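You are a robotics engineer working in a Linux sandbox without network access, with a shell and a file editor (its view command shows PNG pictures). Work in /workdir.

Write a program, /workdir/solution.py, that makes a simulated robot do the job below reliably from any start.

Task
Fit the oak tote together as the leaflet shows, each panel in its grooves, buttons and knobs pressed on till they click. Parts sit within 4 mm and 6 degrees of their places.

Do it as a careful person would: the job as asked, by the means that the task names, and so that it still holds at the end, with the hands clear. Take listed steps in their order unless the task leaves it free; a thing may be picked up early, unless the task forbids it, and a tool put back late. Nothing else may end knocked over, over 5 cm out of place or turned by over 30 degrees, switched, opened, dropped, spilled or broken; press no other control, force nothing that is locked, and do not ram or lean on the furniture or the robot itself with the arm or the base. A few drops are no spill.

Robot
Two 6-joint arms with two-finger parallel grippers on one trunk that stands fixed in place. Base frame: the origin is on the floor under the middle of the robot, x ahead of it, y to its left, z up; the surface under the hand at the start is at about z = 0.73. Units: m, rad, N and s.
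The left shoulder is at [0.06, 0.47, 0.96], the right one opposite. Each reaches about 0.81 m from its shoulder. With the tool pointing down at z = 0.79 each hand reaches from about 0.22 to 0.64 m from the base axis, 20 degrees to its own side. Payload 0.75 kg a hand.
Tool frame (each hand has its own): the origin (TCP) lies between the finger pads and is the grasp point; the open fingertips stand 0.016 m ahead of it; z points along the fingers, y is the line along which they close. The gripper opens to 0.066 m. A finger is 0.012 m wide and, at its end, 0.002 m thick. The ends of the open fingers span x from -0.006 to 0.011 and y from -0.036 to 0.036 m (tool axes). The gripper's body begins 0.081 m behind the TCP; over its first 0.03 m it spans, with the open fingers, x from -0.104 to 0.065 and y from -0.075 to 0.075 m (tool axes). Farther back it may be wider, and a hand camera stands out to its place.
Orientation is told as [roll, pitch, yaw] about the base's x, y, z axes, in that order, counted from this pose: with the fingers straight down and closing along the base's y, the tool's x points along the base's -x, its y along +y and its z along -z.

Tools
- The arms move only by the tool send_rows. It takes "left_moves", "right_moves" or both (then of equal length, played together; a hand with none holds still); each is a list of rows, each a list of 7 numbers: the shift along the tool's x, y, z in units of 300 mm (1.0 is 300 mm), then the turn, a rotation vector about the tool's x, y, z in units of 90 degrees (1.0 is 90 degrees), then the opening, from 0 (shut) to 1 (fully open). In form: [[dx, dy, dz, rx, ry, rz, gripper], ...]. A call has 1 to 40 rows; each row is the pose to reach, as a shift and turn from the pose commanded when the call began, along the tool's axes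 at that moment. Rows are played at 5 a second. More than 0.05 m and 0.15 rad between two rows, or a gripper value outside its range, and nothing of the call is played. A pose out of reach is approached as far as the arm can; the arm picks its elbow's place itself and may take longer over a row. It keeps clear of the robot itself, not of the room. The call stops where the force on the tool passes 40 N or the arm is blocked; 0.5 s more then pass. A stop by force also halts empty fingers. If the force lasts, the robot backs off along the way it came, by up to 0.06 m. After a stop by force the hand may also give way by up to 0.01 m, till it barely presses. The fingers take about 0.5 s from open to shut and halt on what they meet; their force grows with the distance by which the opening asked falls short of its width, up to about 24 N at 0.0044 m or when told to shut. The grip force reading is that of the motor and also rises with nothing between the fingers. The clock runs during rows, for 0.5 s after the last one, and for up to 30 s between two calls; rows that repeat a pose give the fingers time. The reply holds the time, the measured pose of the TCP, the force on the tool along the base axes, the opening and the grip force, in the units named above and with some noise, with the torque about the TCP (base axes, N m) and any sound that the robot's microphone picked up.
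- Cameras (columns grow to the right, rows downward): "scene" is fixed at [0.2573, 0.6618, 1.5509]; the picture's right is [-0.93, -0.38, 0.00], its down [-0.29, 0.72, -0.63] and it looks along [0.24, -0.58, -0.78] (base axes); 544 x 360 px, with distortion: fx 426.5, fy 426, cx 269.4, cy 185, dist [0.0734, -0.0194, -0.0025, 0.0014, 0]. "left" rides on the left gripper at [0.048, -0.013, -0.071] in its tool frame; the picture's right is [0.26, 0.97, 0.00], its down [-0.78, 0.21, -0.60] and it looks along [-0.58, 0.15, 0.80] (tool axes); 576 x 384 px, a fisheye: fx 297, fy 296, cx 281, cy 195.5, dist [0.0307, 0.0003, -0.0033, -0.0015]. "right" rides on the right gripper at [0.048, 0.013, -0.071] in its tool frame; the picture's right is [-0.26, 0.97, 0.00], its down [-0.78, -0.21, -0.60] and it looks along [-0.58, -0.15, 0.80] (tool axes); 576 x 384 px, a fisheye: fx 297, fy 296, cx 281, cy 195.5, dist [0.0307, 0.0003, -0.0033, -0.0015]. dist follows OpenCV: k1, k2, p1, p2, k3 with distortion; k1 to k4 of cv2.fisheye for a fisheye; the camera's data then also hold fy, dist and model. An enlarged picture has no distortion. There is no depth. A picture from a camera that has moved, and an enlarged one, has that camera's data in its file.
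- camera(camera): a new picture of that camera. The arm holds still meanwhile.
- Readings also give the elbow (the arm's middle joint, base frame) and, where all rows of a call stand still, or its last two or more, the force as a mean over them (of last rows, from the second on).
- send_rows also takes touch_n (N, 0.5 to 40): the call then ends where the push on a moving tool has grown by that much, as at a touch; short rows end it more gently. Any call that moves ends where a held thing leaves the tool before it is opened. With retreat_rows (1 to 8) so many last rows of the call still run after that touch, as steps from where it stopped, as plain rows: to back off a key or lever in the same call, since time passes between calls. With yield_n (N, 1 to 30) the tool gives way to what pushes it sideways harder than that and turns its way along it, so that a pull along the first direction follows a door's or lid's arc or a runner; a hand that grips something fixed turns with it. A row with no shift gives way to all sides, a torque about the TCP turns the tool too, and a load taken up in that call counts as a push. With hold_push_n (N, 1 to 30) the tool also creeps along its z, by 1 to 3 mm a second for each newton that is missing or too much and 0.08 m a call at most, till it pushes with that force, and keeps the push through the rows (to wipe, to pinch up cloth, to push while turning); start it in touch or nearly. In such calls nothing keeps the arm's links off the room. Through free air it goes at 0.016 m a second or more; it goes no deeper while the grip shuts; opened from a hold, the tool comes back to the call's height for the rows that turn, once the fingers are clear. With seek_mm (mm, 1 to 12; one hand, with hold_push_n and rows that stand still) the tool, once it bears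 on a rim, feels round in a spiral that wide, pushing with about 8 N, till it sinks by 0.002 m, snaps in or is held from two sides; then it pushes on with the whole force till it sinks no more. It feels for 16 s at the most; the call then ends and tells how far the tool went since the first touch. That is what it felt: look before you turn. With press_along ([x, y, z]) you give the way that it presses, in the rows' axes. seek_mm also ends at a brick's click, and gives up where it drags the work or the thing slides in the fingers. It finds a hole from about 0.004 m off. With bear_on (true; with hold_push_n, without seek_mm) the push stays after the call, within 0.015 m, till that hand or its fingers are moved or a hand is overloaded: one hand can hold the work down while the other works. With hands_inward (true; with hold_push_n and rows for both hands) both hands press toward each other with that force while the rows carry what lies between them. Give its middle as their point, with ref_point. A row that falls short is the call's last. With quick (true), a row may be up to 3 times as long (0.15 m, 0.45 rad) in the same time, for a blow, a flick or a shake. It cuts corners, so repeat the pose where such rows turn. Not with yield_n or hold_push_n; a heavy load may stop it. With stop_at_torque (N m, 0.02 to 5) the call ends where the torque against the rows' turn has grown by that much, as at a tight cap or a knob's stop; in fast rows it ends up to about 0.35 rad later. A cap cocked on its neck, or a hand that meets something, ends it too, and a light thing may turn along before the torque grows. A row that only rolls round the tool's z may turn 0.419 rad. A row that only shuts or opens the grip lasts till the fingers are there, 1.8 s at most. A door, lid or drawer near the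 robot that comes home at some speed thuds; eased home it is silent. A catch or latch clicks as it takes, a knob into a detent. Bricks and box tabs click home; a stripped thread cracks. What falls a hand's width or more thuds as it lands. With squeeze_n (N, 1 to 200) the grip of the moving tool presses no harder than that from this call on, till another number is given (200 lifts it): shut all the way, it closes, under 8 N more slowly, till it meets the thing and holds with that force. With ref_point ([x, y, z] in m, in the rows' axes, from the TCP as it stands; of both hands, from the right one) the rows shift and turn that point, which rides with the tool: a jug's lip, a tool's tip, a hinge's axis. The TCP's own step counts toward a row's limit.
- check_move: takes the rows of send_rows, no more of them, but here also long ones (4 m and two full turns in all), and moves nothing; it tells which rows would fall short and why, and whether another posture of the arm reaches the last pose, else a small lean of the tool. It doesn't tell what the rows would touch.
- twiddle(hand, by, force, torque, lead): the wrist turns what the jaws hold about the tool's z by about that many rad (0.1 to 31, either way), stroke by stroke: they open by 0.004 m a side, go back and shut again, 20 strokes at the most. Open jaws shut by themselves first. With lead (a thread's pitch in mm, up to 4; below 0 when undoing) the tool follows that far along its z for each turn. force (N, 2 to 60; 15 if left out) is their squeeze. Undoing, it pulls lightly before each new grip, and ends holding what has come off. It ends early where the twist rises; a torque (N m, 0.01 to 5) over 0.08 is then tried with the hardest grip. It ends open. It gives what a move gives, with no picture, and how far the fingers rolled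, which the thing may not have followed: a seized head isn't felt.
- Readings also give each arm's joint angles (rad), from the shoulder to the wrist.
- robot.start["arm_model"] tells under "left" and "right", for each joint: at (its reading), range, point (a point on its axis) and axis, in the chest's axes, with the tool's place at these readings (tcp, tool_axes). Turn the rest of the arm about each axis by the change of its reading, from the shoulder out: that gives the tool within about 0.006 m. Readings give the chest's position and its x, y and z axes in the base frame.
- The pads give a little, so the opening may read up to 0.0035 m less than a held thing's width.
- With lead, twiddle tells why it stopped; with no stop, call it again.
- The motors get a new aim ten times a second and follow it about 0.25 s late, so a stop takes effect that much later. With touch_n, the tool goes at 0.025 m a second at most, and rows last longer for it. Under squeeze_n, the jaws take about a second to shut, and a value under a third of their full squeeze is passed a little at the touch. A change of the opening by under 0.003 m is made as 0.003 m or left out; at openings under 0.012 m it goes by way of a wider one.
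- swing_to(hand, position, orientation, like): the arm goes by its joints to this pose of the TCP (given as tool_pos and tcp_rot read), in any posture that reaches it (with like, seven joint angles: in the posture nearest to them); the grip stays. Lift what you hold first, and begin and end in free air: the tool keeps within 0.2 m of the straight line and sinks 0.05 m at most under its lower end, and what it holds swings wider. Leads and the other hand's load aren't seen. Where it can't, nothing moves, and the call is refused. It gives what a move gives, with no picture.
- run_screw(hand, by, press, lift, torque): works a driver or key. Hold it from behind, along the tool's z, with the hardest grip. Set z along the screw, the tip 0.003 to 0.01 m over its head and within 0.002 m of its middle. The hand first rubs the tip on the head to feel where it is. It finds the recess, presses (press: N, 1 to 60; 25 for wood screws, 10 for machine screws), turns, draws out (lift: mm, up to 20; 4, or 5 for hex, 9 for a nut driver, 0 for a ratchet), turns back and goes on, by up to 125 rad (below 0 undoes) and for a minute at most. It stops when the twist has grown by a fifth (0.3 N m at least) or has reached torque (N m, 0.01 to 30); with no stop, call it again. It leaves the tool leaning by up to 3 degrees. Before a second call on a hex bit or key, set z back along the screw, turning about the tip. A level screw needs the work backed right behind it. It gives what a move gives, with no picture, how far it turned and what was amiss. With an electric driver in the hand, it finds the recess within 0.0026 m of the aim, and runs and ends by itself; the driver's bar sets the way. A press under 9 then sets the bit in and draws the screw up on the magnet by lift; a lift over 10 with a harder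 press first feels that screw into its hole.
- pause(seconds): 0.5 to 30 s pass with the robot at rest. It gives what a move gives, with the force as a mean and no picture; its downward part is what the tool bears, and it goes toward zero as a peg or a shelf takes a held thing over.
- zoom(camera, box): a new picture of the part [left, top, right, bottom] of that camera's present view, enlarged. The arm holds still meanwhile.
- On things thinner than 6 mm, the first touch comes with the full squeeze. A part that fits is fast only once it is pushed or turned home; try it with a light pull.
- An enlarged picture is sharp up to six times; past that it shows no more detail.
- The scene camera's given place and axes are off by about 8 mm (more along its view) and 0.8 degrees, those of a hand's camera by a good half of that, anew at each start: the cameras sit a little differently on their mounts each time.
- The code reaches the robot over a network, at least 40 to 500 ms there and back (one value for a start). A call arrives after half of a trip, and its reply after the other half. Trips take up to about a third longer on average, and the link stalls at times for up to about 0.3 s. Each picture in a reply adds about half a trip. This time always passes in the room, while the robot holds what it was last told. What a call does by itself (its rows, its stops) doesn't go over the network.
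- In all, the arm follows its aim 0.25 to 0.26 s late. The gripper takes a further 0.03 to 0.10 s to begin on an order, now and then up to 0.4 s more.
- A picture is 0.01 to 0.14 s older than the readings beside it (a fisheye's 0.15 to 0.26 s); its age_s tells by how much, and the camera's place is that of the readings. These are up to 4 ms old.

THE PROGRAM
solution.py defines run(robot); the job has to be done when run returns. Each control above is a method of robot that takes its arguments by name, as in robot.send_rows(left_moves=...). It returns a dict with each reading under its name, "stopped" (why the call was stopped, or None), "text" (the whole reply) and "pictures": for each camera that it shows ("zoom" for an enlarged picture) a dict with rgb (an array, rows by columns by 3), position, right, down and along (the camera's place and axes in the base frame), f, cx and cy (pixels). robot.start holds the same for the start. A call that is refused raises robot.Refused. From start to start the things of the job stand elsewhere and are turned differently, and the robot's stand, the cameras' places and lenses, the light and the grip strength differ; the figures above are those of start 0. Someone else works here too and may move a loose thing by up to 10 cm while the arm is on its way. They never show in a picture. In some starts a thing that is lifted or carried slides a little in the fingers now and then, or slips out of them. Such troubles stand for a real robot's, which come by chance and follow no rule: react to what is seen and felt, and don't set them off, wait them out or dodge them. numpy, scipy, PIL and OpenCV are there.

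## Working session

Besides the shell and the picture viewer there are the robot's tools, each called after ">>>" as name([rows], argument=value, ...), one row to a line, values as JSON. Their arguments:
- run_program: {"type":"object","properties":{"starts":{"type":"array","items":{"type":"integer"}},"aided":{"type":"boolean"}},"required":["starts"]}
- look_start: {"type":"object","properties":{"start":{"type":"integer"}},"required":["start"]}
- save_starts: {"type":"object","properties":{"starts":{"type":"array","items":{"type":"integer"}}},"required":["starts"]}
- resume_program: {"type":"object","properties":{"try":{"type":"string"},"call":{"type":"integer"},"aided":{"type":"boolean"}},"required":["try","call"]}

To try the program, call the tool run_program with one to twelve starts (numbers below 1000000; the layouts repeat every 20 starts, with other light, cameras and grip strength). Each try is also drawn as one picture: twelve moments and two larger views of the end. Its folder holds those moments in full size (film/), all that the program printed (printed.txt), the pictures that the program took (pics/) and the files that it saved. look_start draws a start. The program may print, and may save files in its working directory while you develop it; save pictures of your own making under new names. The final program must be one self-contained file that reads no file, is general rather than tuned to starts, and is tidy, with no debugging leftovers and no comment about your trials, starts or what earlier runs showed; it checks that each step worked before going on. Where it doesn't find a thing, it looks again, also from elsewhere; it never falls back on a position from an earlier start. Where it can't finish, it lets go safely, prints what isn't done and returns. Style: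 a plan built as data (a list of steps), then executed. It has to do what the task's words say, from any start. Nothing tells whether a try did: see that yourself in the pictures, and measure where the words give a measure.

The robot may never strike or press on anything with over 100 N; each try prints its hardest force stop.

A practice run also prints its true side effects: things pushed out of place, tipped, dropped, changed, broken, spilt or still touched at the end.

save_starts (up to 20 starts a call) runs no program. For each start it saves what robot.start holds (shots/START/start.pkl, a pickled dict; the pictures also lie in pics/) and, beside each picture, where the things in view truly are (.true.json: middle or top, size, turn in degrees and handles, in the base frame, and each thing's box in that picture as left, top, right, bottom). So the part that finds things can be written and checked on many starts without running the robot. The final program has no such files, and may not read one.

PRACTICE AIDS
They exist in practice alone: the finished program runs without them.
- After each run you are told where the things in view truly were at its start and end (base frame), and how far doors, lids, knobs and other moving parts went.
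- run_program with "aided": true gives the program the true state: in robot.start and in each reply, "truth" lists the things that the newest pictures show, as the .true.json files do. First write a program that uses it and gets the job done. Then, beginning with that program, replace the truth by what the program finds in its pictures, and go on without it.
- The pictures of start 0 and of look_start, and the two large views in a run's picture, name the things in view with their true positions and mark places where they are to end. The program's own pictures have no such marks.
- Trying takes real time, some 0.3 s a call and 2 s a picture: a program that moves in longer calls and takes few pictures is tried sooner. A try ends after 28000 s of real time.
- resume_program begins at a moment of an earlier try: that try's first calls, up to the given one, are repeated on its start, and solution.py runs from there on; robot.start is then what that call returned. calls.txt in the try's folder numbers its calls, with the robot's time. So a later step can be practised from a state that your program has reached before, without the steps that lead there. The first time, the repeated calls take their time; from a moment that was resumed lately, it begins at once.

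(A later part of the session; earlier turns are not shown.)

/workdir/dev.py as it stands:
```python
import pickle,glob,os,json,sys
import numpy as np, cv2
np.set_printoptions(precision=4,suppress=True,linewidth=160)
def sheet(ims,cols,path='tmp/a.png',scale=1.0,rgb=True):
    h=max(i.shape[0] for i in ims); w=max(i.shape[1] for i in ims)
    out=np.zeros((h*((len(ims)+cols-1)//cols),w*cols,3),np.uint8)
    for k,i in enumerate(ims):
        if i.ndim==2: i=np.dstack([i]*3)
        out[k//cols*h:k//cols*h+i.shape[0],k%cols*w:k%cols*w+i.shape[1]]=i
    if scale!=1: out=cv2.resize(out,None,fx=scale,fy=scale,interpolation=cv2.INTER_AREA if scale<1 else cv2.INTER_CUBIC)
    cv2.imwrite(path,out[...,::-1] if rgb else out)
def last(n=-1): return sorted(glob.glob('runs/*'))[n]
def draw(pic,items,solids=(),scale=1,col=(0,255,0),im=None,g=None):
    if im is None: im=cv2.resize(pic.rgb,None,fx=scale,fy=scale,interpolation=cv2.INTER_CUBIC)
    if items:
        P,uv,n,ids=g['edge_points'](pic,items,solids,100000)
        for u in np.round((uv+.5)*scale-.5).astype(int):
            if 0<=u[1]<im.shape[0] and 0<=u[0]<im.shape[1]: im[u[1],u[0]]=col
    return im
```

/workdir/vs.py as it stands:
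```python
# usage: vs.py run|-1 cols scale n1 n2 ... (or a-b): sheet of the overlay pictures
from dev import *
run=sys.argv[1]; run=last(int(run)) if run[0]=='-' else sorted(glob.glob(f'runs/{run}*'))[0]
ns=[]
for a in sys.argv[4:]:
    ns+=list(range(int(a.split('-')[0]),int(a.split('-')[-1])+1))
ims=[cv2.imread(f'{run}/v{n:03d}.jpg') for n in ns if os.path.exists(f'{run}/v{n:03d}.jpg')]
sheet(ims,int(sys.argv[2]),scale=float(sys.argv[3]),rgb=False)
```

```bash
    """Tool poses from which the camera sees the target between the fingers; `tilt` is counted from straight down."""
    sight = about(2, heading) @ about(1, -tilt) @ TOOL_DOWN @ about(2, roll)
    R = sight @ about(1, 12 * DEG)
    return pose(R, target - sight[:, :, 2] * distance[:, None] - R @ arm.mount[:3, 3])

''')
open('src/f_room.py','w').write(s)
EOF
cat > src/h_plan.py <<'EOF'


# --------------------------------------------------------------------------------------
# Choosing grasps: which hand picks a part up, whether it is passed on, and which hand fits it
# --------------------------------------------------------------------------------------
PINCH = np.array([3, 0, 7]) * MM   # the middle of the pads' touch, in the tool's frame
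STANDOFF = 45 * MM
PASSING = 4.0                      # the cost of one handover
TILTS = (-45, -30, -15, 0, 15, 25, 35, 45, 55, 65, 90, 115, 140)


def grasp(point, heading, tilt, roll=0):
    R = about(0, roll * DEG) @ about(2, heading * DEG) @ about(1, -tilt * DEG) @ TOOL_DOWN
    return pose(R, np.array(point) * MM - R @ PINCH)


def backed(T, distance):
    return T @ shift(z=-distance)


def turns(count):
    return upright((0, 0, 0), np.arange(count) * 2 * math.pi / count)


class Handling:
    """The grasps of one kind of part, as tool poses in its frame, with what each costs when fitting the part."""

    def __init__(self, kind, grasps, slack, lift, alike, passable=True):
        self.bulk, self.slack, self.lift, self.alike, self.passable = SHAPES[kind].bulk, slack * MM, lift * MM, alike, passable
        self.extent = SHAPES[kind].extent
        G, costs = (np.array(x) for x in zip(*grasps))
        fits = BODY.bulk.at(G).gap(self.bulk) > 6 * MM
        self.G, self.costs = G[fits], costs[fits]
        self.widest = max(self.width(one) for one in self.G)
        self.opening = self.widest + 2 * self.slack
        self.table = None

    def width(self, G):
        return float(np.ptp(self.extent @ G[:3, 1]))

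    def cost(self, G):
        """The cost of the listed grasp that is most like G."""
        return self.costs[np.argmin(np.linalg.norm(self.G[:, :3, 3] - G[:3, 3], axis=1) + 0.05 * turn_between(self.G, G))]

    def passes_from(self, G):
        """The cost of handing the part from grasp G over to each listed grasp."""
        if not self.passable:
            return np.full(len(self.G), NEVER)
        open_hand, shut_hand = hand_boxes(self.opening), hand_boxes(self.widest)
        gaps, some = np.zeros(len(self.G)), np.flatnonzero(self.G[:, :3, 2] @ G[:3, 2] < 0.5)
        coming = open_hand.at(np.array([backed(self.G[some], d) for d in (0, 0.02)]))
        leaving = open_hand.at(G) + open_hand.at(backed(G, 0.02))
        gaps[some] = np.minimum(coming.gap(shut_hand.at(G), 0.012).min(0), shut_hand.at(self.G[some]).gap(leaving, 0.012))
        return np.where(gaps > 4 * MM, PASSING + 3 * (1 - gaps / 0.012) ** 2, NEVER)

    def passes(self):
        if self.table is None:
            self.table = np.array([self.passes_from(G) for G in self.G])
        return self.table


def post_grasps(heights):
    return [(grasp((0, 0, h), a, t), h / 60 + (abs(t - 25) / 40) ** 2 + (t < 0))
            for a in (0, 90, 180, 270) for t in TILTS for h in heights]


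def cap_grasps(height):
    return [(grasp((0, 0, height), a, t), (abs(t - 15) / 35) ** 2)
            for a in range(0, 360, 15) for t in (-20, 0, 10, 20, 30, 40, 50)]


HANDLING = {
    "tall post": Handling("tall post", post_grasps((30, 65, 95, 122)), 10, 30, turns(2)),
    "corner post": Handling("corner post", post_grasps((14, 35, 55)), 10, 30, turns(1)),
    "panel": Handling("panel", [(grasp((x, 0, z), a, t), abs(x) / 40 + (abs(t - 15) / 40) ** 2 + (t < 0))
                                for a in (0, 180) for t in TILTS for x in (-28, -14, 0, 14, 28) for z in (-15, 16)],
                      9, 45, turns(2)),
    "bar": Handling("bar", [(grasp((x, 0, 0), a, t, roll), abs(x) / 30 + (abs(t - 15) / 40) ** 2 + (t < 0) + roll % 180 / 45)
                            for a in (0, 180) for t in TILTS[:-2] for x in (-58, -25, 0, 25, 58)
                            for roll in (0, 90, 180, 270)], 10, 25,
                    np.concatenate([turns(2), turns(2) @ pose(about(0, math.pi))])),
    "button": Handling("button", cap_grasps(11.5), 9, 25, turns(24), False),
    "knob": Handling("knob", cap_grasps(15), 9, 25, turns(24), False),
}
MEETING_TURNS = pose(Rotation.random(900, random_state=0).as_matrix())
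MEETING_POINTS = [(x, y, z) for x in (0.3, 0.38) for y in (-0.1, 0, 0.1) for z in (0.92, 0.99, 1.06)]


class Planner:
    def __init__(self, room):
        self.room = room

    def access(self, arm, thing, tools, rise, margin=2 * MM, spare=0.03):
        """Cost of working with the tool at each of these poses: coming in open, and going up by `rise` shut."""
        how, costs = HANDLING[thing.kind], np.full(len(tools), NEVER)
        q = arm.posture(np.array([tools, backed(tools, STANDOFF / 2), backed(tools, STANDOFF)]
                                 + [moved(tools, UP * rise * share) for share in (0.33, 0.67, 1)]))
        room = arm.chain.room(q).min(0)
        ok = (room > spare) & (np.ptp(q, axis=0).max(-1) < 0.9 + 3 * rise)
        if ok.any():
            obstacles = self.room.obstacles(without=[thing])
            gap = np.minimum(arm.boxes(q[:3, ok], how.opening, False).gap(obstacles, 0.012).min(0),
                             arm.boxes(q[3:, ok], how.widest, False).gap(obstacles, 0.012).min(0))
            costs[ok] = np.where(gap > margin, (1 - gap / 0.012) ** 2 + 2 * np.maximum(1 - room[ok] / 0.3, 0) ** 2, NEVER)
        return costs

    def picks(self, arm, thing):
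        how = HANDLING[thing.kind]
        return self.access(arm, thing, thing.T @ how.G, how.lift, 0.0)

    def fits(self, arm, thing, G, goal, rise):
        """For each grasp G, the cost of fitting the part at the goal in each of the ways in which it is alike."""
        tools = (goal @ HANDLING[thing.kind].alike)[:, None] @ G
        return self.access(arm, thing, tools.reshape(-1, 4, 4), rise).reshape(len(tools), -1)

    def values(self, thing, goal, rise):
        """For each arm and listed grasp, the cost of getting the part fitted with up to two handovers."""
        how, arms = HANDLING[thing.kind], self.room.arms
        direct = values = [self.fits(arm, thing, how.G, goal, rise).min(0) + how.costs for arm in arms]
        for _ in range(2 * how.passable):
            values = [np.minimum(direct[k], (how.passes() + values[1 - k]).min(1)) for k in (0, 1)]
        return dict(zip(arms, values))

    def meeting(self, giver, thing, given, taken):
        """The part's pose in the air at which the other hand can take it over, or None."""
        taker, how = self.room.other(giver), HANDLING[thing.kind]
        middle = (given[:3, 3] + taken[:3, 3]) / 2
        T = np.concatenate([pose(MEETING_TURNS, p - MEETING_TURNS[:, :3, :3] @ middle) for p in MEETING_POINTS])
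        cost, postures = 5 * T[:, 2, 3], []
        for arm, G in ((giver, given), (taker, taken)):
            q = arm.posture(np.array([T @ G, backed(T @ G, STANDOFF)]))
            room = arm.chain.room(q).min(0)
            cost += np.where((room > 0.12) & (np.abs(q[1] - q[0]).max(1) < 0.6), 0, NEVER)
            cost += 0.15 * (q[0, :, 3] ** 2 + q[0, :, 5] ** 2) + 3 * np.maximum(0.5 - room, 0)
            postures.append(q)
        order = np.argsort(cost)[:min(150, (cost < NEVER).sum())]
        if not len(order):
            return None
        obstacles = self.room.obstacles(without=[thing])
        boxes = [arm.boxes(q[:, order], how.opening, False) for arm, q in zip((giver, taker), postures)]
        gap = np.minimum(boxes[0].gap(obstacles).min(0), boxes[1].gap(obstacles).min(0))
        free = order[np.minimum(gap, how.bulk.at(T[order]).gap(obstacles)) > 0.028]
        return T[free[0]] if len(free) else None
EOF
cat > src/i_hands.py <<'EOF'


# --------------------------------------------------------------------------------------
# Looking closely, picking up, handing over and letting go
# --------------------------------------------------------------------------------------
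class Lost(Trouble):
    """A part is not where it was taken to be."""

    def __init__(self, thing, why):
        super().__init__(f"the {thing.kind} {why}")
        self.thing = thing


class Hands:
    def __init__(self, room):
        self.room, self.planner = room, Planner(room)

    def locate(self, thing, pics, cov, pivot=None, guesses=100):
        """Fits a thing to the pictures, without changing where it is taken to be."""
        solids = self.room.solids(pics[0].arm, [thing])
        return Fit(pics, [thing.solid()], solids, thing.middle() if pivot is None else pivot, cov, guesses)

    def check_hold(self, arm):
        thing = arm.held
        if arm.gap < 0.6 * HANDLING[thing.kind].width(inv(arm.hold)) - MM:
            arm.held = None
            raise Lost(thing, "is not between the fingers")

    def inspect(self, arm, pic=None):
        """Finds how the held part sits between the pads."""
        self.check_hold(arm)
        thing = arm.held
        pic = pic or arm.picture(thing.corners())
        tool = arm.tool(pic.q)
        thing.T = tool @ arm.hold
        fits = [self.locate(thing, [pic], spread((slid, 0.4, slid), (0.6, pivoted, 0.6), tool), apply(tool, PINCH), 200)
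                for slid, pivoted in ((1.5, 2), (5, 9))]
        found = fits[fits[1].support > 1.12 * fits[0].support]
        thing.T = found.motion @ thing.T
        arm.hold = inv(tool) @ thing.T
        return found

    def take(self, arm, thing, G, doubt):
        """Goes to a part, looks at it closely and shuts the fingers on it."""
        how = HANDLING[thing.kind]
        arm.opening = how.opening
        self.room.go(arm, backed(thing.T @ G, STANDOFF))
        found = self.locate(thing, [arm.picture(thing.corners(), 0.018)], doubt, guesses=150)
        if found.score < 0.3:
            raise Lost(thing, "is not where it was seen")
        thing.T = found.motion @ thing.T
        T = thing.T @ G
        arm.slide(backed(T, 0.03), backed(T, 0.014), learn=0.7)
        arm.slide(T, learn=0.5)
        hold = inv(arm.tool()) @ thing.T
        hold[1, 3] = inv(G)[1, 3]
        arm.grip(0, 5)
        return hold

    def pick(self, arm, thing, G):
        how = HANDLING[thing.kind]
        self.room.make_way(arm, [thing.T @ G, backed(thing.T @ G, STANDOFF)])
        arm.hold = self.take(arm, thing, G, spread((3, 3, 1.5), (0.7, 0.7, 3)))
        arm.held = thing
        self.check_hold(arm)
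        arm.slide(moved(arm.tool(arm.want), UP * how.lift))
        self.inspect(arm)

    def let_go(self, arm):
        """Opens the fingers and draws the hand back."""
        how, arm.held = HANDLING[arm.held.kind], None
        arm.want, arm.drive = arm.q, np.zeros(6)
        arm.grip(how.opening, 3)
        arm.slide(backed(arm.tool(), STANDOFF))

    def hand_over(self, giver, G, place):
        """Brings the held part to `place`, where the other hand takes it by grasp G."""
        taker, thing = self.room.other(giver), giver.held
        T = place @ inv(giver.hold)
        self.room.make_way(giver, [T])
        self.room.go(giver, T)
        self.check_hold(giver)
        hold = self.take(taker, thing, G, spread(2.5, 1.5))
        if abs(taker.gap - HANDLING[thing.kind].width(G)) > 3.5 * MM:
            taker.grip(HANDLING[thing.kind].opening, 3)
            taker.slide(backed(taker.tool(), STANDOFF))
            raise Trouble(f"the {taker.name} hand did not get hold of the {thing.kind}")
        self.let_go(giver)
        taker.held, taker.hold = thing, hold
        self.inspect(taker)
EOF
cat > src/j_job.py <<'EOF'


# --------------------------------------------------------------------------------------
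# The plan, in the leaflet's order
# --------------------------------------------------------------------------------------
class Step:
    """One part to fit. `place` is its pose on the base board; each of `mates` names the part that takes it, the
    point of the new part that enters first, and how high above its place the new part then is."""

    def __init__(self, name, kind, place, mates, tolerance, clicks=False):
        self.name, self.kind, self.place, self.mates, self.clicks = name, kind, place, mates, clicks
        self.tolerance = np.array(tolerance) * MM
        self.rise = max(height for _, _, height in mates)


def leaflet_plan():
    rows, sides, half = {"far": 1, "near": -1}, {"left": 1, "right": -1}, PITCH / 2
    tenon = [("base", (0, 0, -TENON_LENGTH), TENON_LENGTH)]
    end, low, middle = half - POST_HALF + GROOVE_DEPTH / 2, -PANEL_HEIGHT / 2, PANEL_HEIGHT / 2
    corners = [(f"{row} {side}", x * half, y * PITCH) for row, x in rows.items() for side, y in sides.items()]
    plan = [Step(f"{row} tall post", "tall post", upright((x * half, 0, 0), math.pi / 2), tenon, (0.7, 0.7))
            for row, x in rows.items()]
    plan += [Step(f"{corner} post", "corner post", upright((x, y, 0), math.atan2(-y / 2, -x) - math.pi / 4), tenon,
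                  (0.7, 0.7)) for corner, x, y in corners]
    plan += [Step(f"{corner} panel", "panel", upright((x, y / 2, middle), math.copysign(math.pi / 2, y)),
                  [(f"{corner.split()[0]} tall post", (-end, 0, low), TALL_BODY),
                   (f"{corner} post", (end, 0, low), CORNER_BODY)], (0.5, 0.3)) for corner, x, y in corners]
    plan += [Step(f"{side} end panel", "panel", upright((0, y * PITCH, middle)),
                  [(f"{row} {side} post", (x * end, 0, low), CORNER_BODY) for row, x in rows.items()], (0.5, 0.3))
             for side, y in sides.items()]
    plan += [Step(f"{corner} button", "button", shift(x, y, CORNER_BODY),
                  [(f"{corner} post", (0, 0, 0), CORNER_TOP - CORNER_BODY)], (0.5, 0.5), True) for corner, x, y in corners]
    plan += [Step("bar", "bar", shift(z=TALL_BODY + BAR_HALF[2]),
                  [(f"{row} tall post", (x * half, 0, -BAR_HALF[2]), TALL_TOP - TALL_BODY) for row, x in rows.items()],
                  (0.5, 0.5))]
    plan += [Step(f"{row} knob", "knob", shift(x * half, 0, TALL_BODY + 2 * BAR_HALF[2]),
                  [(f"{row} tall post", (0, 0, 0), TALL_TOP - TALL_BODY - 2 * BAR_HALF[2])], (0.5, 0.5), True)
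             for row, x in rows.items()]
    return plan


PANEL_HEIGHT = 71 * MM
PLAN = leaflet_plan()
PLACES = {"base": np.eye(4), **{step.name: step.place for step in PLAN}}


# --------------------------------------------------------------------------------------
# Fitting one held part to the tote
# --------------------------------------------------------------------------------------
class Fitting:
    def __init__(self, job, step, arm, alike):
        self.job, self.room, self.hands, self.step, self.arm = job, job.room, job.hands, step, arm
        self.thing, self.watcher = arm.held, None
        arm.hold = arm.hold @ inv(alike)
        self.thing.T = arm.tool() @ arm.hold
        self.mates = [job.tote[name] for name, _, _ in step.mates]
        self.leads = np.array([point for _, point, _ in step.mates], float)
        self.heights = np.array([height for _, _, height in step.mates])
        self.openings = [apply(inv(PLACES[name]) @ step.place, point) + UP * height for name, point, height in step.mates]

    def mouths(self):
        return np.array([apply(mate.T, point) for mate, point in zip(self.mates, self.openings)])

    def goal(self):
        """The part's pose when it is home, from where its mates stand."""
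        base, mouths = self.job.tote["base"].T, self.mouths()
        R = (base @ self.step.place)[:3, :3]
        if len(mouths) > 1:
            wanted, listed = mouths[1] - mouths[0], R @ (self.leads[1] - self.leads[0])
            R = about(2, math.atan2(wanted[1], wanted[0]) - math.atan2(listed[1], listed[0])) @ R
        return pose(R, np.mean(mouths - np.outer(self.heights, base[:3, 2]) - self.leads @ R.T, 0))

    def tool_at(self, height, goal=None):
        return (self.goal() if goal is None else goal) @ shift(z=height) @ inv(self.arm.hold)

    def misses(self):
        """Where the part's leading points are from their mouths, in the part's axes."""
        return (apply(self.thing.T, self.leads) - self.mouths()) @ self.goal()[:3, :3]

    def look(self, which):
        """Measures the part against its mates, with the working hand's camera and the watching one."""
        room, arm, thing, base = self.room, self.arm, self.thing, self.job.tote["base"]
        self.job.level_tote()
        mouths = self.mouths()
        pivot, posts = mouths[which].mean(0), [mate for mate in self.mates if mate is not base]
        frame = np.vstack([mouths, thing.corners()])
        pics = [one.picture(frame, 0.02) for one in (arm, self.watcher) if one]
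        self.hands.inspect(arm, pics[0])
        tool = arm.tool(pics[0].q)
        priors = {"tote": carried(spread((2, 2, 0.8), (0.15, 0.15, 0.8)), base.T[:3, 3], pivot),
                  "watcher": spread(1.2, 0.25),
                  thing: carried(spread((1.2, 0.4, 1.2), (0.5, 1.5, 0.5), tool), apply(tool, PINCH), pivot)}
        priors.update({post: carried(spread((0.6, 0.6, 0.15), (0.5, 0.5, 2.5)), post.T[:3, 3], pivot) for post in posts})
        belief = Belief(pivot, priors)
        rest = [part for part in self.job.tote.values() if part not in posts]
        self.scores = []
        for pic, extra in zip(pics, ((), ("watcher",))):
            for things, names in [(rest, ("tote",))] + [([post], ("tote", post)) for post in posts] + [([thing], (thing,))]:
                found = belief.observe(pic, [one.solid() for one in things], names + extra, room.solids(pic.arm, things))
                self.scores.append(found.score)
        for part in self.job.tote.values():
            part.T = belief.motion("tote", part) @ part.T
        thing.T = belief.motion(thing) @ thing.T
        arm.hold = inv(tool) @ thing.T
        self.belief, self.pics = belief, pics

    def enter(self, which):
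        """Gets the leading points numbered `which`, which are level with each other, into their mouths."""
        arm, height = self.arm, self.heights[which[0]]
        for attempt in range(8):
            arm.slide(self.tool_at(height + 9 * MM))
            self.look(which)
            goal = self.goal()
            goal = moved(goal, np.mean(self.mouths()[which] - apply(goal @ shift(z=height), self.leads[which]), 0))
            T, point = self.tool_at(height, goal), apply(arm.hold, self.leads[which].mean(0))
            if turn_between(T, arm.tool()) > 3 * DEG or norm(self.misses()[which, :2].mean(0)) > 5 * MM:
                continue
            arm.slide(moved(T, UP * HOVER), pace=3 * MM)
            arm.edge_in(T, point, goal[:2, :2].T / self.step.tolerance[:, None], (0.4 if len(which) > 1 else 0.8) * DEG)
            arm.plunge(T, point, 5 * MM)
            self.look(which)
            if self.misses()[which, 2].max() < -2 * MM:
                return
        raise Trouble(f"the {self.step.name} does not go in")

    def seat(self):
        arm = self.arm
        for extra in (0, 2 * MM, 4 * MM):
            arm.slide(self.tool_at(-extra), pace=6 * MM, learn=0)
            if (self.misses()[:, 2] + self.heights).min() < MM:
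                return

    def run(self):
        room, arm, step = self.room, self.arm, self.step
        poses = [self.tool_at(step.rise + 0.02), self.tool_at(step.rise / 2), self.tool_at(0),
                 backed(self.tool_at(0), STANDOFF)]
        room.make_way(arm, poses)
        room.go(arm, poses[0])
        self.hands.check_hold(arm)
        mouths = self.mouths()
        if room.watch(room.other(arm), np.vstack([mouths + UP * MM, mouths + UP * 8 * MM]), poses):
            self.watcher = room.other(arm)
        for height in sorted(set(self.heights), reverse=True):
            self.enter(np.flatnonzero(self.heights == height))
        self.seat()
        self.hands.let_go(arm)


# --------------------------------------------------------------------------------------
# The whole job
# --------------------------------------------------------------------------------------
class Job:
    def __init__(self, robot):
        self.room = Room(robot)
        self.hands, self.tote = Hands(self.room), {}
        self.planner = self.hands.planner

    def level_tote(self):
        """Stands the fitted parts upright on the level board again, each where it was last seen on it."""
        seen = self.tote["base"].T
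        base = upright((*seen[:2, 3], self.floor), yaw_of(seen))
        for name, part in self.tote.items():
            T = inv(seen) @ part.T
            part.T = base @ upright((*T[:2, 3], PLACES[name][2, 3]), yaw_of(T))

    def fetch(self, step):
        """Gets a part for the step into a hand that can fit it; returns that arm and which way round it goes."""
        room, planner, how = self.room, self.planner, HANDLING[step.kind]
        goal, rise = self.tote["base"].T @ step.place, step.rise + 0.02
        loose = [thing for thing in room.all(step.kind) if thing not in self.tote.values()]
        values = planner.values(Thing(step.kind, goal), goal, rise)
        options = []
        for thing in loose:
            for arm in room.arms:
                costs = planner.picks(arm, thing) + values[arm]
                options.append((costs.min(), thing, arm, how.G[costs.argmin()]))
        cost, thing, arm, G = min(options, key=lambda option: option[0])
        if cost >= NEVER:
            raise Trouble(f"no grasp brings a {step.kind} to its place")
        self.hands.pick(arm, thing, G)
        for _ in range(4):
            G, other = inv(arm.hold), room.other(arm)
            direct = planner.fits(arm, thing, G[None], goal, rise)[:, 0] + how.cost(G)
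            passed = how.passes_from(G) + values[other]
            for k in np.argsort(passed)[:12]:
                place = planner.meeting(arm, thing, G, how.G[k]) if passed[k] < min(direct.min(), NEVER) else None
                if place is not None:
                    self.hands.hand_over(arm, how.G[k], place)
                    arm = other
                    break
            else:
                if direct.min() < NEVER:
                    return arm, how.alike[direct.argmin()]
                break
        raise Trouble(f"no grasp brings the {step.kind} to its place")

    def do(self, step):
        arm, alike = self.fetch(step)
        thing = arm.held
        Fitting(self, step, arm, alike).run()
        self.tote[step.name] = thing
EOF
cat > x_com.py <<'EOF'
KIND={'corner post':'corner post','tall post':'tall post','ply panel':'panel','carrying bar':'bar','red button':'button'}
def calibrate(room):
    cal=None; target=np.array([.48,-.05,.76])
    for arm in room.arms:
        s=arm.side; mine=[]
        room.park(room.other(arm))
        for d,hd,ti,ro in [(.36,-30,20,0),(.33,0,25,25),(.3,-80,35,-20),(.3,-45,45,30),(.3,-10,45,-35)]:
            T=room.viewpoint(arm,target,d,hd*s*DEG,ti*DEG,ro*s*DEG)
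            if T is None: continue
            room.go(arm,T); pic=arm.picture(target,.21); mine.append(pic)
            if len(mine)==1: arm.find_mount([pic,arm.picture(apply(arm.tool(),[0,0,0]),.055)])
            f,seen=sight_board(pic)
            if f:
                if cal is None: base=Thing('base',upright(seen[:3,3],yaw_of(seen))); cal=Calibration(room.arms,base)
                cal.add(pic,f,seen); cal.solve(6); target=base.T[:3,3]
    room.park(room.arms[1])
    return cal
def from_truth(room,cal,start):
    B=cal.base.T; room.things=[cal.base]; d=SHIFT[start%20]; W=B@shift(-.48-d[0],-.01-d[1],-.7587); S=W@shift(*d)
    room.things+=[Thing('stand',S@shift(.435,.258,.7586)),Thing('rack',S@shift(.45,-.23,.7392))]
    for k,x,y,z,a in TRUTH[start%20]:
        off={'corner post':.0485-.0162,'tall post':.0925-.0162,'button':.009}.get(k,0)
        room.things.append(Thing(k,W@upright((x,y,z-off),a*DEG)))
    room.furniture=Boxes.between([[(.2,-1,0),(1.2,1,.73)],[(.95,-1,0),(1.2,1,2)]]).at(W)+Boxes.between([(.2809,-.3874,.7),(.6378,.4085,.7392)]).at(S)
    room.furniture+=Boxes.between([(0,-.25,0),(.02,.25,.3)]).at(S@pose(about(1,25*DEG),(.665,0,.73)))
SHIFT={**{i:(0,0,0) for i in(0,1,9,11,13,14,15)},**{i:(0,-.1,0) for i in(2,8,10)},16:(0,-.15,0),3:(0,-.2,0),18:(0,-.2,0),**{i:(.05,-.05,0) for i in(4,5,6,7,12)},17:(.05,.05,0),19:(.05,-.1,0)}
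EOF
cat > x_dbg.py <<'EOF'
import builtins, pickle, time, os, io, glob, traceback
OUT=open('out.txt','w')
def say(*a,**k): builtins.print(*a,**k,file=OUT); OUT.flush()
np.set_printoptions(precision=1,suppress=True,linewidth=200)
def tw(v): return np.r_[v[:3]*1e3,v[3:]/DEG]
START=int(os.getcwd().split('start')[-1]) if 'start' in os.getcwd() else 0
NSH=[0]
def show(name,pic,movers,solids=()):
    im=pic.rgb.copy()
    for col,m in zip([(0,255,0),(0,255,255),(255,0,255),(255,255,0)]*19,movers):
        P,uv,n,ids=edge_points(pic,[m],[x for x in movers if x is not m]+list(solids),100000)
        u=np.round(uv).astype(int); im[u[:,1],u[:,0]]=col
    NSH[0]+=1; cv2.putText(im,f'{NSH[0]} {name}',(4,16),0,.55,(255,255,255),1)
    cv2.imwrite(f'v{NSH[0]:03d}.jpg',im[...,::-1],[1,92]); return NSH[0]
def gname(G):
    z=G[:3,2]; return f'p{np.round(apply(G,PINCH)*1e3)} az{math.degrees(math.atan2(z[1],z[0])):.0f} t{math.degrees(math.acos(-z[2])):.0f}'
def extra(r): return [l for l in r['text'].split('\n') if l and not l.startswith(('t:','left_','right_','chest','left j','right j'))]
def brief(arm):
    r=arm.reply; n=arm.name
    return f"F{r[n+'_contact_force']} gap {r[n+'_finger_gap']*1e3:.1f}"
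class Proxy:
    def __init__(s,robot,n=0): s.r=robot; s.n=n; s.start=robot.start; s.Refused=robot.Refused; s.t=0
    def __getattr__(s,name):
        def call(**k):
            r=getattr(s.r,name)(**k); s.n+=1; s.t=r.get('t',s.t)
            if name in('send_rows','pause') and (extra(r) or r['stopped']): say(f'   !! call {s.n}',r['stopped'],extra(r))
            return r
        return call
def _static():
    d={'cls:'+k:v for k,v in globals().items() if isinstance(v,type) and v.__module__==Thing.__module__}
    d.update({'shape:'+k:v for k,v in SHAPES.items()}); d.update({f'f{k}':v for k,v in enumerate(FINGERS)}); d.update({'step:'+s.name:s for s in PLAN}); return d
def dump(obj,path):
    ids={id(v):k for k,v in _static().items()}
    class P(pickle.Pickler):
        def persistent_id(s,o):
            if type(o) is Proxy: return 'robot'
            if isinstance(o,np.ndarray) and o.ndim==3 and o.dtype==np.float32 and o.size>1e5: return 'none'
            return ids.get(id(o))
    with open(path,'wb') as f: P(f).dump(obj)
def undump(path,robot=None):
    d={**_static(),'robot':robot,'none':None}
    class U(pickle.Unpickler):
        def persistent_load(s,k): return d[k]
    return U(open(path,'rb')).load()
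def hook(cls,name):
    def deco(f):
        old=getattr(cls,name); setattr(cls,name,lambda *a,**k:f(old,*a,**k))
    return deco
ROB=[None]
def stamp(): return f'[{ROB[0].n} t{ROB[0].t:.0f} cpu{time.process_time():.0f}]'
def checkpoint(job,tag):
    os.makedirs('ck',exist_ok=True); dump(job,f'ck/{ROB[0].n}.pkl'); say(stamp(),'CHECKPOINT',tag)
EOF
cat > x_hooks.py <<'EOF'
@hook(Hands,'locate')
def _(old,s,thing,pics,*a,**k):
    f=old(s,thing,pics,*a,**k)
    if thing is not pics[0].arm.held:
        n=show('take',pics[0],[(thing.shape,f.motion@thing.T)],s.room.solids(pics[0].arm,[thing])); say(f'  see v{n}',tw(f.twist),f'{f.score:.2f}/{f.support:.0f}')
    s.lastpic=pics[0]
    return f
@hook(Hands,'inspect')
def _(old,s,arm,pic=None):
    h=arm.hold; f=old(s,arm,pic); n=0
    if pic is None: n=show('hold',s.lastpic,[arm.held.solid()])
    s.lastpic=None
    say(f'  hold v{n}',tw(untwist(arm.hold@inv(h),PINCH)),f'{f.score:.2f}/{f.support:.0f}',f'gap {arm.gap*1e3:.1f}'); return f
@hook(Hands,'pick')
def _(old,s,arm,thing,G):
    say(stamp(),'pick',arm.name,thing.kind,np.round(thing.T[:3,3]*1e3),gname(G)); return old(s,arm,thing,G)
@hook(Hands,'hand_over')
def _(old,s,arm,G,place):
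    say(stamp(),'hand over from',arm.name,gname(G),'at',np.round(place[:3,3]*1e3)); return old(s,arm,G,place)
@hook(Fitting,'look')
def _(old,s,which):
    old(s,which); os.makedirs('looks',exist_ok=True); ns=[]
    for pic,ex in zip(s.pics,((),('watcher',))):
        M=s.belief.motion(*ex); things=[s.thing]+s.mates+[p for p in s.job.tote.values() if p not in s.mates]
        ns.append(show(s.step.name,pic,[(t.shape,M@t.T) for t in things],s.room.solids(pic.arm,things)))
    dump(s,f'looks/{ns[0]}.pkl')
    say(f'  look v{ns}','miss',*(s.misses()*1e3),'rot',rotvec(inv(s.goal())@s.thing.T)/DEG,'scores',np.round(np.array(s.scores)*100).astype(int),'tote',tw(s.belief.sum_of(['tote'])@s.belief.mean)[:3],'w',tw(s.belief.sum_of(['watcher'])@s.belief.mean)[:3],brief(s.arm))
    Fitting.now=s
@hook(Arm,'edge_in')
def _(old,s,T,point,*a):
    n=ROB[0].n; old(s,T,point,*a); say('  edged',ROB[0].n-n,*(Fitting.now.misses()*1e3),'rot',rotvec(inv(Fitting.now.goal())@s.held.T)/DEG,brief(s))
@hook(Arm,'plunge')
def _(old,s,T,point,*a):
    n=ROB[0].n; r=old(s,T,point,*a); say('  plunged',ROB[0].n-n,*(Fitting.now.misses()*1e3),brief(s)); return r
@hook(Fitting,'seat')
def _(old,s):
    n=ROB[0].n; r=old(s); say('  seated',ROB[0].n-n,*((s.misses()+np.outer(s.heights,UP))*1e3),brief(s.arm)); return r
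@hook(Fitting,'run')
def _(old,s):
    say(stamp(),'fit',s.arm.name,gname(shift(*-s.goal()[:3,3])@s.tool_at(0))); return old(s)
EOF
cat > x_run.py <<'EOF'
def run(robot):
    import json
    cfg=json.load(open('/workdir/cfg.json')); ROB[0]=robot=Proxy(robot)
    if cfg.get('resume'):
        job=undump(cfg['resume'],robot); robot.n=int(os.path.basename(cfg['resume'])[:-4])
    else:
        job=Job(robot); cal=calibrate(job.room); from_truth(job.room,cal,START); job.tote['base']=cal.base; job.floor=cal.base.T[2,3]
    try:
        for step in PLAN[:cfg.get('until',99)]:
            if step.name not in job.tote:
                checkpoint(job,step.name); job.do(step)
        checkpoint(job,'end')
    except Exception: say(traceback.format_exc())
EOF
echo '{"until":6}' > cfg.json
cat > tmp/t1.py <<'EOF'
import sys; sys.path.insert(0,'/workdir')
from load import *
exec(open('x_truth.py').read()+open('x_com.py').read())
import time,types
for k,h in HANDLING.items():
    t0=time.time(); P=h.passes(); print(k,len(h.G),(P<NEVER).sum(1).mean(),(P<NEVER).any(1).mean(),time.time()-t0)
for s in PLAN: print(s.name,s.place[:3,3]*1e3,yaw_of(s.place)/DEG,s.rise)
EOF
export OMP_NUM_THREADS=1 OPENBLAS_NUM_THREADS=1; python tmp/t1.py; ./mk.sh x_dbg.py x_truth.py x_com.py x_hooks.py x_run.py
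```

```text
tall post 132 33.333333333333336 1.0 1.3703958988189697
corner post 156 10.41025641025641 0.717948717948718 2.4699888229370117
panel 210 42.39523809523809 1.0 2.7543256282806396
bar 364 119.45054945054945 1.0 12.145102262496948
button 168 0.0 0.0 0.0007567405700683594
knob 168 0.0 0.0 0.0006389617919921875
far tall post [58.  0.  0.] 90.0 0.0162
near tall post [-58.   0.   0.] 90.0 0.0162
far left post [ 58. 116.   0.] -180.0 0.0162
far right post [  58. -116.    0.] 90.0 0.0162
near left post [-58. 116.   0.] -90.0 0.0162
near right post [ -58. -116.    0.] 0.0 0.0162
far left panel [58.  58.  35.5] 90.0 0.1396
far right panel [ 58.  -58.   35.5] -90.0 0.1396
near left panel [-58.   58.   35.5] 90.0 0.1396
near right panel [-58.  -58.   35.5] -90.0 0.1396
left end panel [  0.  116.   35.5] 0.0 0.0712
right end panel [   0.  -116.    35.5] 0.0 0.0712
far left button [ 58.  116.   71.2] 0.0 0.009599999999999997
far right button [  58.  -116.    71.2] 0.0 0.009599999999999997
near left button [-58.  116.   71.2] 0.0 0.009599999999999997
near right button [ -58.  -116.    71.2] 0.0 0.009599999999999997
bar [  0.    0.  149.2] 0.0 0.029200000000000004
far knob [ 58.    0.  158.8] 0.0 0.010000000000000005
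near knob [-58.    0.  158.8] 0.0 0.010000000000000005
00:19:02
```

>>> run_program(starts=[0])

```text
start 0: the program ran to its end; ended at 322 s after 177 calls; force stops 0; side effects: tt corner0 is still touched; picture: runs/015_start0/film.png
truly, at the start (base frame, m): corner post middle [0.591, 0.397, 0.787], turned -169.0 degrees; corner post middle [0.593, 0.229, 0.787], turned 108.0 degrees; corner post middle [0.356, 0.16, 0.787], turned -177.0 degrees; corner post middle [0.533, 0.177, 0.787], turned -68.0 degrees; tall post middle [0.52, 0.225, 0.835], turned -90.0 degrees; tall post middle [0.52, 0.291, 0.835], turned -90.0 degrees; ply panel middle [0.335, -0.23, 0.778], turned -90.0 degrees; ply panel middle [0.381, -0.23, 0.778], turned -90.0 degrees; ply panel middle [0.427, -0.23, 0.778], turned -90.0 degrees; ply panel middle [0.473, -0.23, 0.778], turned -90.0 degrees; ply panel middle [0.519, -0.23, 0.778], turned -90.0 degrees; ply panel middle [0.565, -0.23, 0.778], turned -90.0 degrees; carrying bar middle [0.307, -0.034, 0.749], turned 59.0 degrees; red button middle [0.274, 0.323, 0.746], turned -153.0 degrees; red button middle [0.631, 0.167, 0.748], turned -100.0 degrees; red button middle [0.379, 0.342, 0.748], turned -111.0 degrees
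truly, at the end (base frame, m): corner post middle [0.531, 0.126, 0.807], turned -175.0 degrees; corner post middle [0.593, 0.229, 0.787], turned 108.0 degrees; corner post middle [0.356, 0.16, 0.787], turned -177.0 degrees; corner post middle [0.533, 0.177, 0.787], turned -68.0 degrees; tall post middle [0.422, 0.01, 0.835], turned -89.0 degrees; tall post middle [0.538, 0.01, 0.835], turned -90.0 degrees; ply panel middle [0.335, -0.23, 0.778], turned -90.0 degrees; ply panel middle [0.381, -0.23, 0.778], turned -90.0 degrees; ply panel middle [0.427, -0.23, 0.778], turned -90.0 degrees; ply panel middle [0.473, -0.23, 0.778], turned -90.0 degrees; ply panel middle [0.519, -0.23, 0.778], turned -90.0 degrees; ply panel middle [0.565, -0.23, 0.778], turned -90.0 degrees; carrying bar middle [0.307, -0.034, 0.749], turned 59.0 degrees; red button middle [0.273, 0.323, 0.745], turned -153.0 degrees; red button middle [0.631, 0.167, 0.748], turned -100.0 degrees; red button middle [0.379, 0.342, 0.748], turned -111.0 degrees
```

```bash
cd /workdir; cat $(ls -d runs/* | tail -1)/out.txt | cut -c1-260
```

```text
[25 t68 cpu5] CHECKPOINT far tall post
[25 t68 cpu6] pick left tall post [519. 292. 760.] p[ 0.  0. 65.] az0 t45
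  see v1 [ 0.6 -0.1  0.7  0.2  0.2  1.6] 0.59/56
  hold v2 [-1.1 -0.2 -0.9  0.2 -0.  -0.2] 0.48/44 gap 25.2
[32 t84 cpu7] fit left p[-0. -0. 64.] az-90 t45
  hold v0 [-0.2  0.2 -0.1 -0.6  0.2 -0.5] 0.51/46 gap 25.2
  look v[3] miss [-0.7 -0.8  8.2] rot [-0.   0.5  1.1] scores [88 52] tote [-0.5 -0.2  0. ] w [0. 0. 0.] F[-4.1, 3.0, 1.7] gap 25.2
  edged 16 [ 5.3 -0.5 -1.9] rot [ 0.1 -0.6  0.2] F[-5.7, 4.9, -5.1] gap 25.2
  plunged 3 [ 5.8  0.2 -5.9] F[-9.7, 4.7, 4.5] gap 25.2
  hold v0 [ 0.5 -0.3  0.1 -0.4 -3.7  0.5] 0.59/50 gap 25.2
  look v[4] miss [-0.1 -0.1 -6.8] rot [-0.6  3.1 -0.2] scores [78 59] tote [-0.2  1.   0.1] w [0. 0. 0.] F[-9.7, 4.7, 4.5] gap 25.2
  seated 3 [-2.5 -1.8  1.2] F[7.4, -3.7, 6.9] gap 25.2
[61 t132 cpu7] CHECKPOINT near tall post
[61 t132 cpu8] pick left tall post [519. 226. 760.] p[ 0.  0. 65.] az0 t45
  see v5 [ 0.7 -0.5  0.9  0.2  0.1  2.7] 0.62/58
  hold v6 [ 0.6 -0.1 -0.6  1.2 -0.6  1.4] 0.52/47 gap 25.2
[68 t149 cpu8] fit left p[ 0. -1. 66.] az-88 t44
  hold v0 [-0.  -0.  -0.   0.2 -0.2  0.3] 0.55/47 gap 25.2
  look v[7] miss [-1.4  0.2 10.4] rot [-0.2  0.4 -0.3] scores [81 55] tote [-0.1  0.9 -0.4] w [0. 0. 0.] F[1.1, -0.2, 2.9] gap 25.2
  edged 7 [-0.7 -1.5  3.8] rot [ 0.2 -0.6  0.4] F[-1.8, 2.1, -1.6] gap 25.2
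  plunged 1 [ 0.4  0.  -4.9] F[-4.9, 2.6, 2.8] gap 25.2
  hold v0 [-0.1  0.   0.  -0.6 -0.8 -0.2] 0.53/45 gap 25.2
  look v[8] miss [-0.7 -0.1 -5.8] rot [ 0.4 -0.2  1. ] scores [74 53] tote [ 0.2 -0.1  0.1] w [0. 0. 0.] F[-4.9, 2.6, 2.8] gap 25.2
  seated 1 [-0.6 -0.9  1. ] F[1.2, -1.1, 2.9] gap 25.2
[84 t178 cpu9] CHECKPOINT far left post
[84 t178 cpu11] pick left corner post [590. 398. 756.] p[ 0.  0. 35.] az90 t15
  see v9 [ 0.1  0.1  1.1 -0.   0.2 -0.2] 0.54/46
  hold v10 [-0.8 -0.  -0.1 -0.5  0.7  0.2] 0.41/35 gap 25.2
[91 t196 cpu12] fit left p[-0.  1. 34.] az-92 t16
  hold v0 [ 0.5 -0.3 -1.  -1.1 -1.  -0.3] 0.44/37 gap 25.2
  look v[11] miss [-2.2  2.5 10.5] rot [ 1.1  1.1 -0.1] scores [60 44] tote [-2.4  0.6  0.7] w [0. 0. 0.] F[1.1, -1.0, 3.3] gap 25.2
  edged 6 [-0.4  0.8  1.5] rot [0.3 0.4 0.6] F[15.6, -9.5, 0.0] gap 25.2
  plunged 3 [-1.4  1.2  1.6] F[-8.8, 5.5, 11.0] gap 25.2
  hold v0 [-0.2  0.2  0.4  0.4  0.7 -0.7] 0.47/37 gap 25.2
  look v[12] miss [-0.6 -1.1  1.2] rot [ 0.  -0.2  1.7] scores [65 47] tote [ 0.2 -2.   0. ] w [0. 0. 0.] F[-8.8, 5.5, 11.0] gap 25.2
  hold v0 [ 0.1 -0.1 -0.2  0.1 -0.2  0.1] 0.47/38 gap 25.2
  look v[13] miss [ 0.2 -1.5  6.2] rot [ 0.  -0.4 -0.3] scores [63 47] tote [-0.4 -0.2  0.2] w [0. 0. 0.] F[12.4, -6.6, -4.8] gap 25.2
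  edged 2 [-1.5  1.1  4. ] rot [0.2 0.3 0.1] F[-8.0, 4.1, -2.2] gap 25.2
  plunged 3 [-2.3  1.3  1.7] F[2.6, -0.5, 12.5] gap 25.2
  hold v0 [-0.   0.1 -0.1 -0.   0.2 -0.2] 0.47/37 gap 25.2
  look v[14] miss [-1.6  1.   0.9] rot [0.3 0.2 0.9] scores [64 47] tote [ 0.4 -0.1  0.5] w [0. 0. 0.] F[2.6, -0.5, 12.5] gap 25.2
  hold v0 [ 0.1 -0.1 -0.   0.   0.   0. ] 0.44/36 gap 25.2
  look v[15] miss [ 1.5 -1.   4.7] rot [-0.2 -0.6  0.1] scores [62 44] tote [0.1 0.  0.3] w [0. 0. 0.] F[2.1, -1.7, -5.8] gap 25.2
  edged 2 [-0.8 -0.2  2.4] rot [ 0.   0.2 -0. ] F[7.6, -3.6, 0.0] gap 25.2
  plunged 3 [-1.7  0.6  1.5] F[-11.0, 6.3, 9.1] gap 25.2
  hold v0 [ 0.  -0.1 -0.1  0.5  0.4  0.2] 0.46/36 gap 25.2
  look v[16] miss [ 0.4 -0.2  1. ] rot [-0.1 -0.4  0.2] scores [63 47] tote [ 0.9 -0.3  0.4] w [0. 0. 0.] F[-11.0, 6.3, 9.1] gap 25.2
  hold v0 [ 0.1 -0.  -0.1 -0.1 -0.  -0.4] 0.45/36 gap 25.2
  look v[17] miss [-0.  -0.4  6.8] rot [0.  0.1 0.1] scores [60 45] tote [-1.  -0.1  0.2] w [0. 0. 0.] F[12.9, -8.1, -5.4] gap 25.2
  edged 9 [-1.  -0.2  3.4] rot [-0.1 -0.1 -0.1] F[-14.5, 7.9, 0.3] gap 25.2
  plunged 3 [-1.9 -0.2  1.7] F[-8.3, 4.0, 9.8] gap 25.2
  hold v0 [-0.2  0.1  0.2  0.3  0.   0.7] 0.48/38 gap 25.2
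  look v[18] miss [-0.6  0.4  1.2] rot [-0.1 -0.7 -1.1] scores [65 50] tote [0.5 0.1 0.1] w [0. 0. 0.] F[-8.3, 4.0, 9.8] gap 25.2
  hold v0 [-0.3  0.2  0.3  0.   0.1 -0.1] 0.49/39 gap 25.2
  look v[19] miss [-1.3 -0.9  7.4] rot [-0.5 -0.4 -0.5] scores [62 48] tote [-1.3  0.1 -0.2] w [0. 0. 0.] F[18.1, -10.3, -3.4] gap 25.2
  edged 2 [-0.7  0.6  3.8] rot [ 0.2  0.2 -0.3] F[-5.9, 3.3, -0.7] gap 25.2
  plunged 3 [-1.3  1.7  1.7] F[5.2, -3.2, 11.3] gap 25.2
  hold v0 [-0.1 -0.   0.1  0.3  0.9  0. ] 0.44/36 gap 25.2
  look v[20] miss [-0.4  1.   0.6] rot [-0.2 -0.3  0.1] scores [61 44] tote [ 0.5 -0.   0.4] w [0. 0. 0.] F[5.2, -3.2, 11.3] gap 25.2
  hold v0 [ 0.   0.   0.1 -0.1  0.2 -0.2] 0.43/36 gap 25.2
  look v[21] miss [-1.2  2.4  6.7] rot [-0.1  0.  -0.4] scores [62 43] tote [-1.7  1.4  0.7] w [0. 0. 0.] F[11.0, -7.1, -5.4] gap 25.2
  edged 4 [-1.7  0.6  3.8] rot [ 0.3  0.6 -0. ] F[-1.5, -0.3, 1.1] gap 25.2
  plunged 3 [-1.4 -0.4  0.7] F[-8.3, 4.4, 9.0] gap 25.2
  hold v0 [ 0.  -0.   0.  -0.   0.1  0.1] 0.42/35 gap 25.2
  look v[22] miss [-2.5  0.5  0.7] rot [ 0.2  0.4 -0.8] scores [63 43] tote [-1.3  0.7  0.2] w [0. 0. 0.] F[-8.3, 4.4, 9.0] gap 25.2
  hold v0 [ 0.   0.  -0.   0.1  0.1 -0.2] 0.44/37 gap 25.2
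  look v[23] miss [ 1.7 -3.7  7.5] rot [-0.1 -0.4  0. ] scores [52 43] tote [ 0.  -1.5  0.6] w [0. 0. 0.] F[15.6, -8.8, -4.2] gap 25.2
  edged 4 [0.  0.1 1.9] rot [-0.  -0.1 -0.1] F[0.0, 0.0, 2.6] gap 25.2
  plunged 3 [-1.2  1.1  0.7] F[-11.5, 7.6, 9.0] gap 25.2
  hold v0 [ 0.  -0.   0.  -0.   0.1  0.2] 0.44/36 gap 25.2
  look v[24] miss [-1.5  0.8  0.4] rot [ 0.3 -0.  -0.1] scores [61 44] tote [-0.6 -0.3  0.6] w [0. 0. 0.] F[-11.5, 7.6, 9.0] gap 25.2
  hold v0 [ 0.   0.  -0.1  0.  -0.  -0.1] 0.42/36 gap 25.2
  look v[25] miss [-1.3 -0.1  7.5] rot [-0.1 -0.  -0.7] scores [61 42] tote [-1.8 -0.1  0.2] w [0. 0. 0.] F[11.6, -6.7, -5.1] gap 25.2
  edged 0 [-0.9  0.2  1.5] rot [0.1 0.3 0.2] F[7.6, -4.1, -2.3] gap 25.2
  plunged 3 [-1.9  1.   1.2] F[-9.5, 5.7, 8.6] gap 25.2
  hold v0 [-0.1  0.   0.1 -0.1  0.1  0.1] 0.43/37 gap 25.2
  look v[26] miss [-2.1  1.   0.6] rot [0.2 0.1 0. ] scores [57 44] tote [-0.6  0.1  0.3] w [0. 0. 0.] F[-9.5, 5.7, 8.6] gap 25.2
Traceback (most recent call last):
  File "solution.py", line 1704, in run
    checkpoint(job,step.name); job.do(step)
                               ~~~~~~^^^^^^
  File "solution.py", line 1573, in do
    Fitting(self, step, arm, alike).run()
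    ~~~~~~~~~~~~~~~~~~~~~~~~~~~~~~~~~~~^^
  File "solution.py", line 1621, in <lambda>
    old=getattr(cls,name); setattr(cls,name,lambda *a,**k:f(old,*a,**k))
                                                          ~^^^^^^^^^^^^
  File "solution.py", line 1693, in _
    say(stamp(),'fit',s.arm.name,gname(shift(*-s.goal()[:3,3])@s.tool_at(0))); return old(s)
                                                                                      ~~~^^^
  File "solution.py", line 1517, in run
    self.enter(np.flatnonzero(self.heights == height))
    ~~~~~~~~~~^^^^^^^^^^^^^^^^^^^^^^^^^^^^^^^^^^^^^^^^
  File "solution.py", line 1497, in enter
    raise Trouble(f"the {self.step.name} does not go in")
<run_path>.Trouble: the far left post does not go in
```

```bash
cd /workdir; python vs.py -1 3 .85 3 4 10 11 12 26
```

```text
(no output)
```

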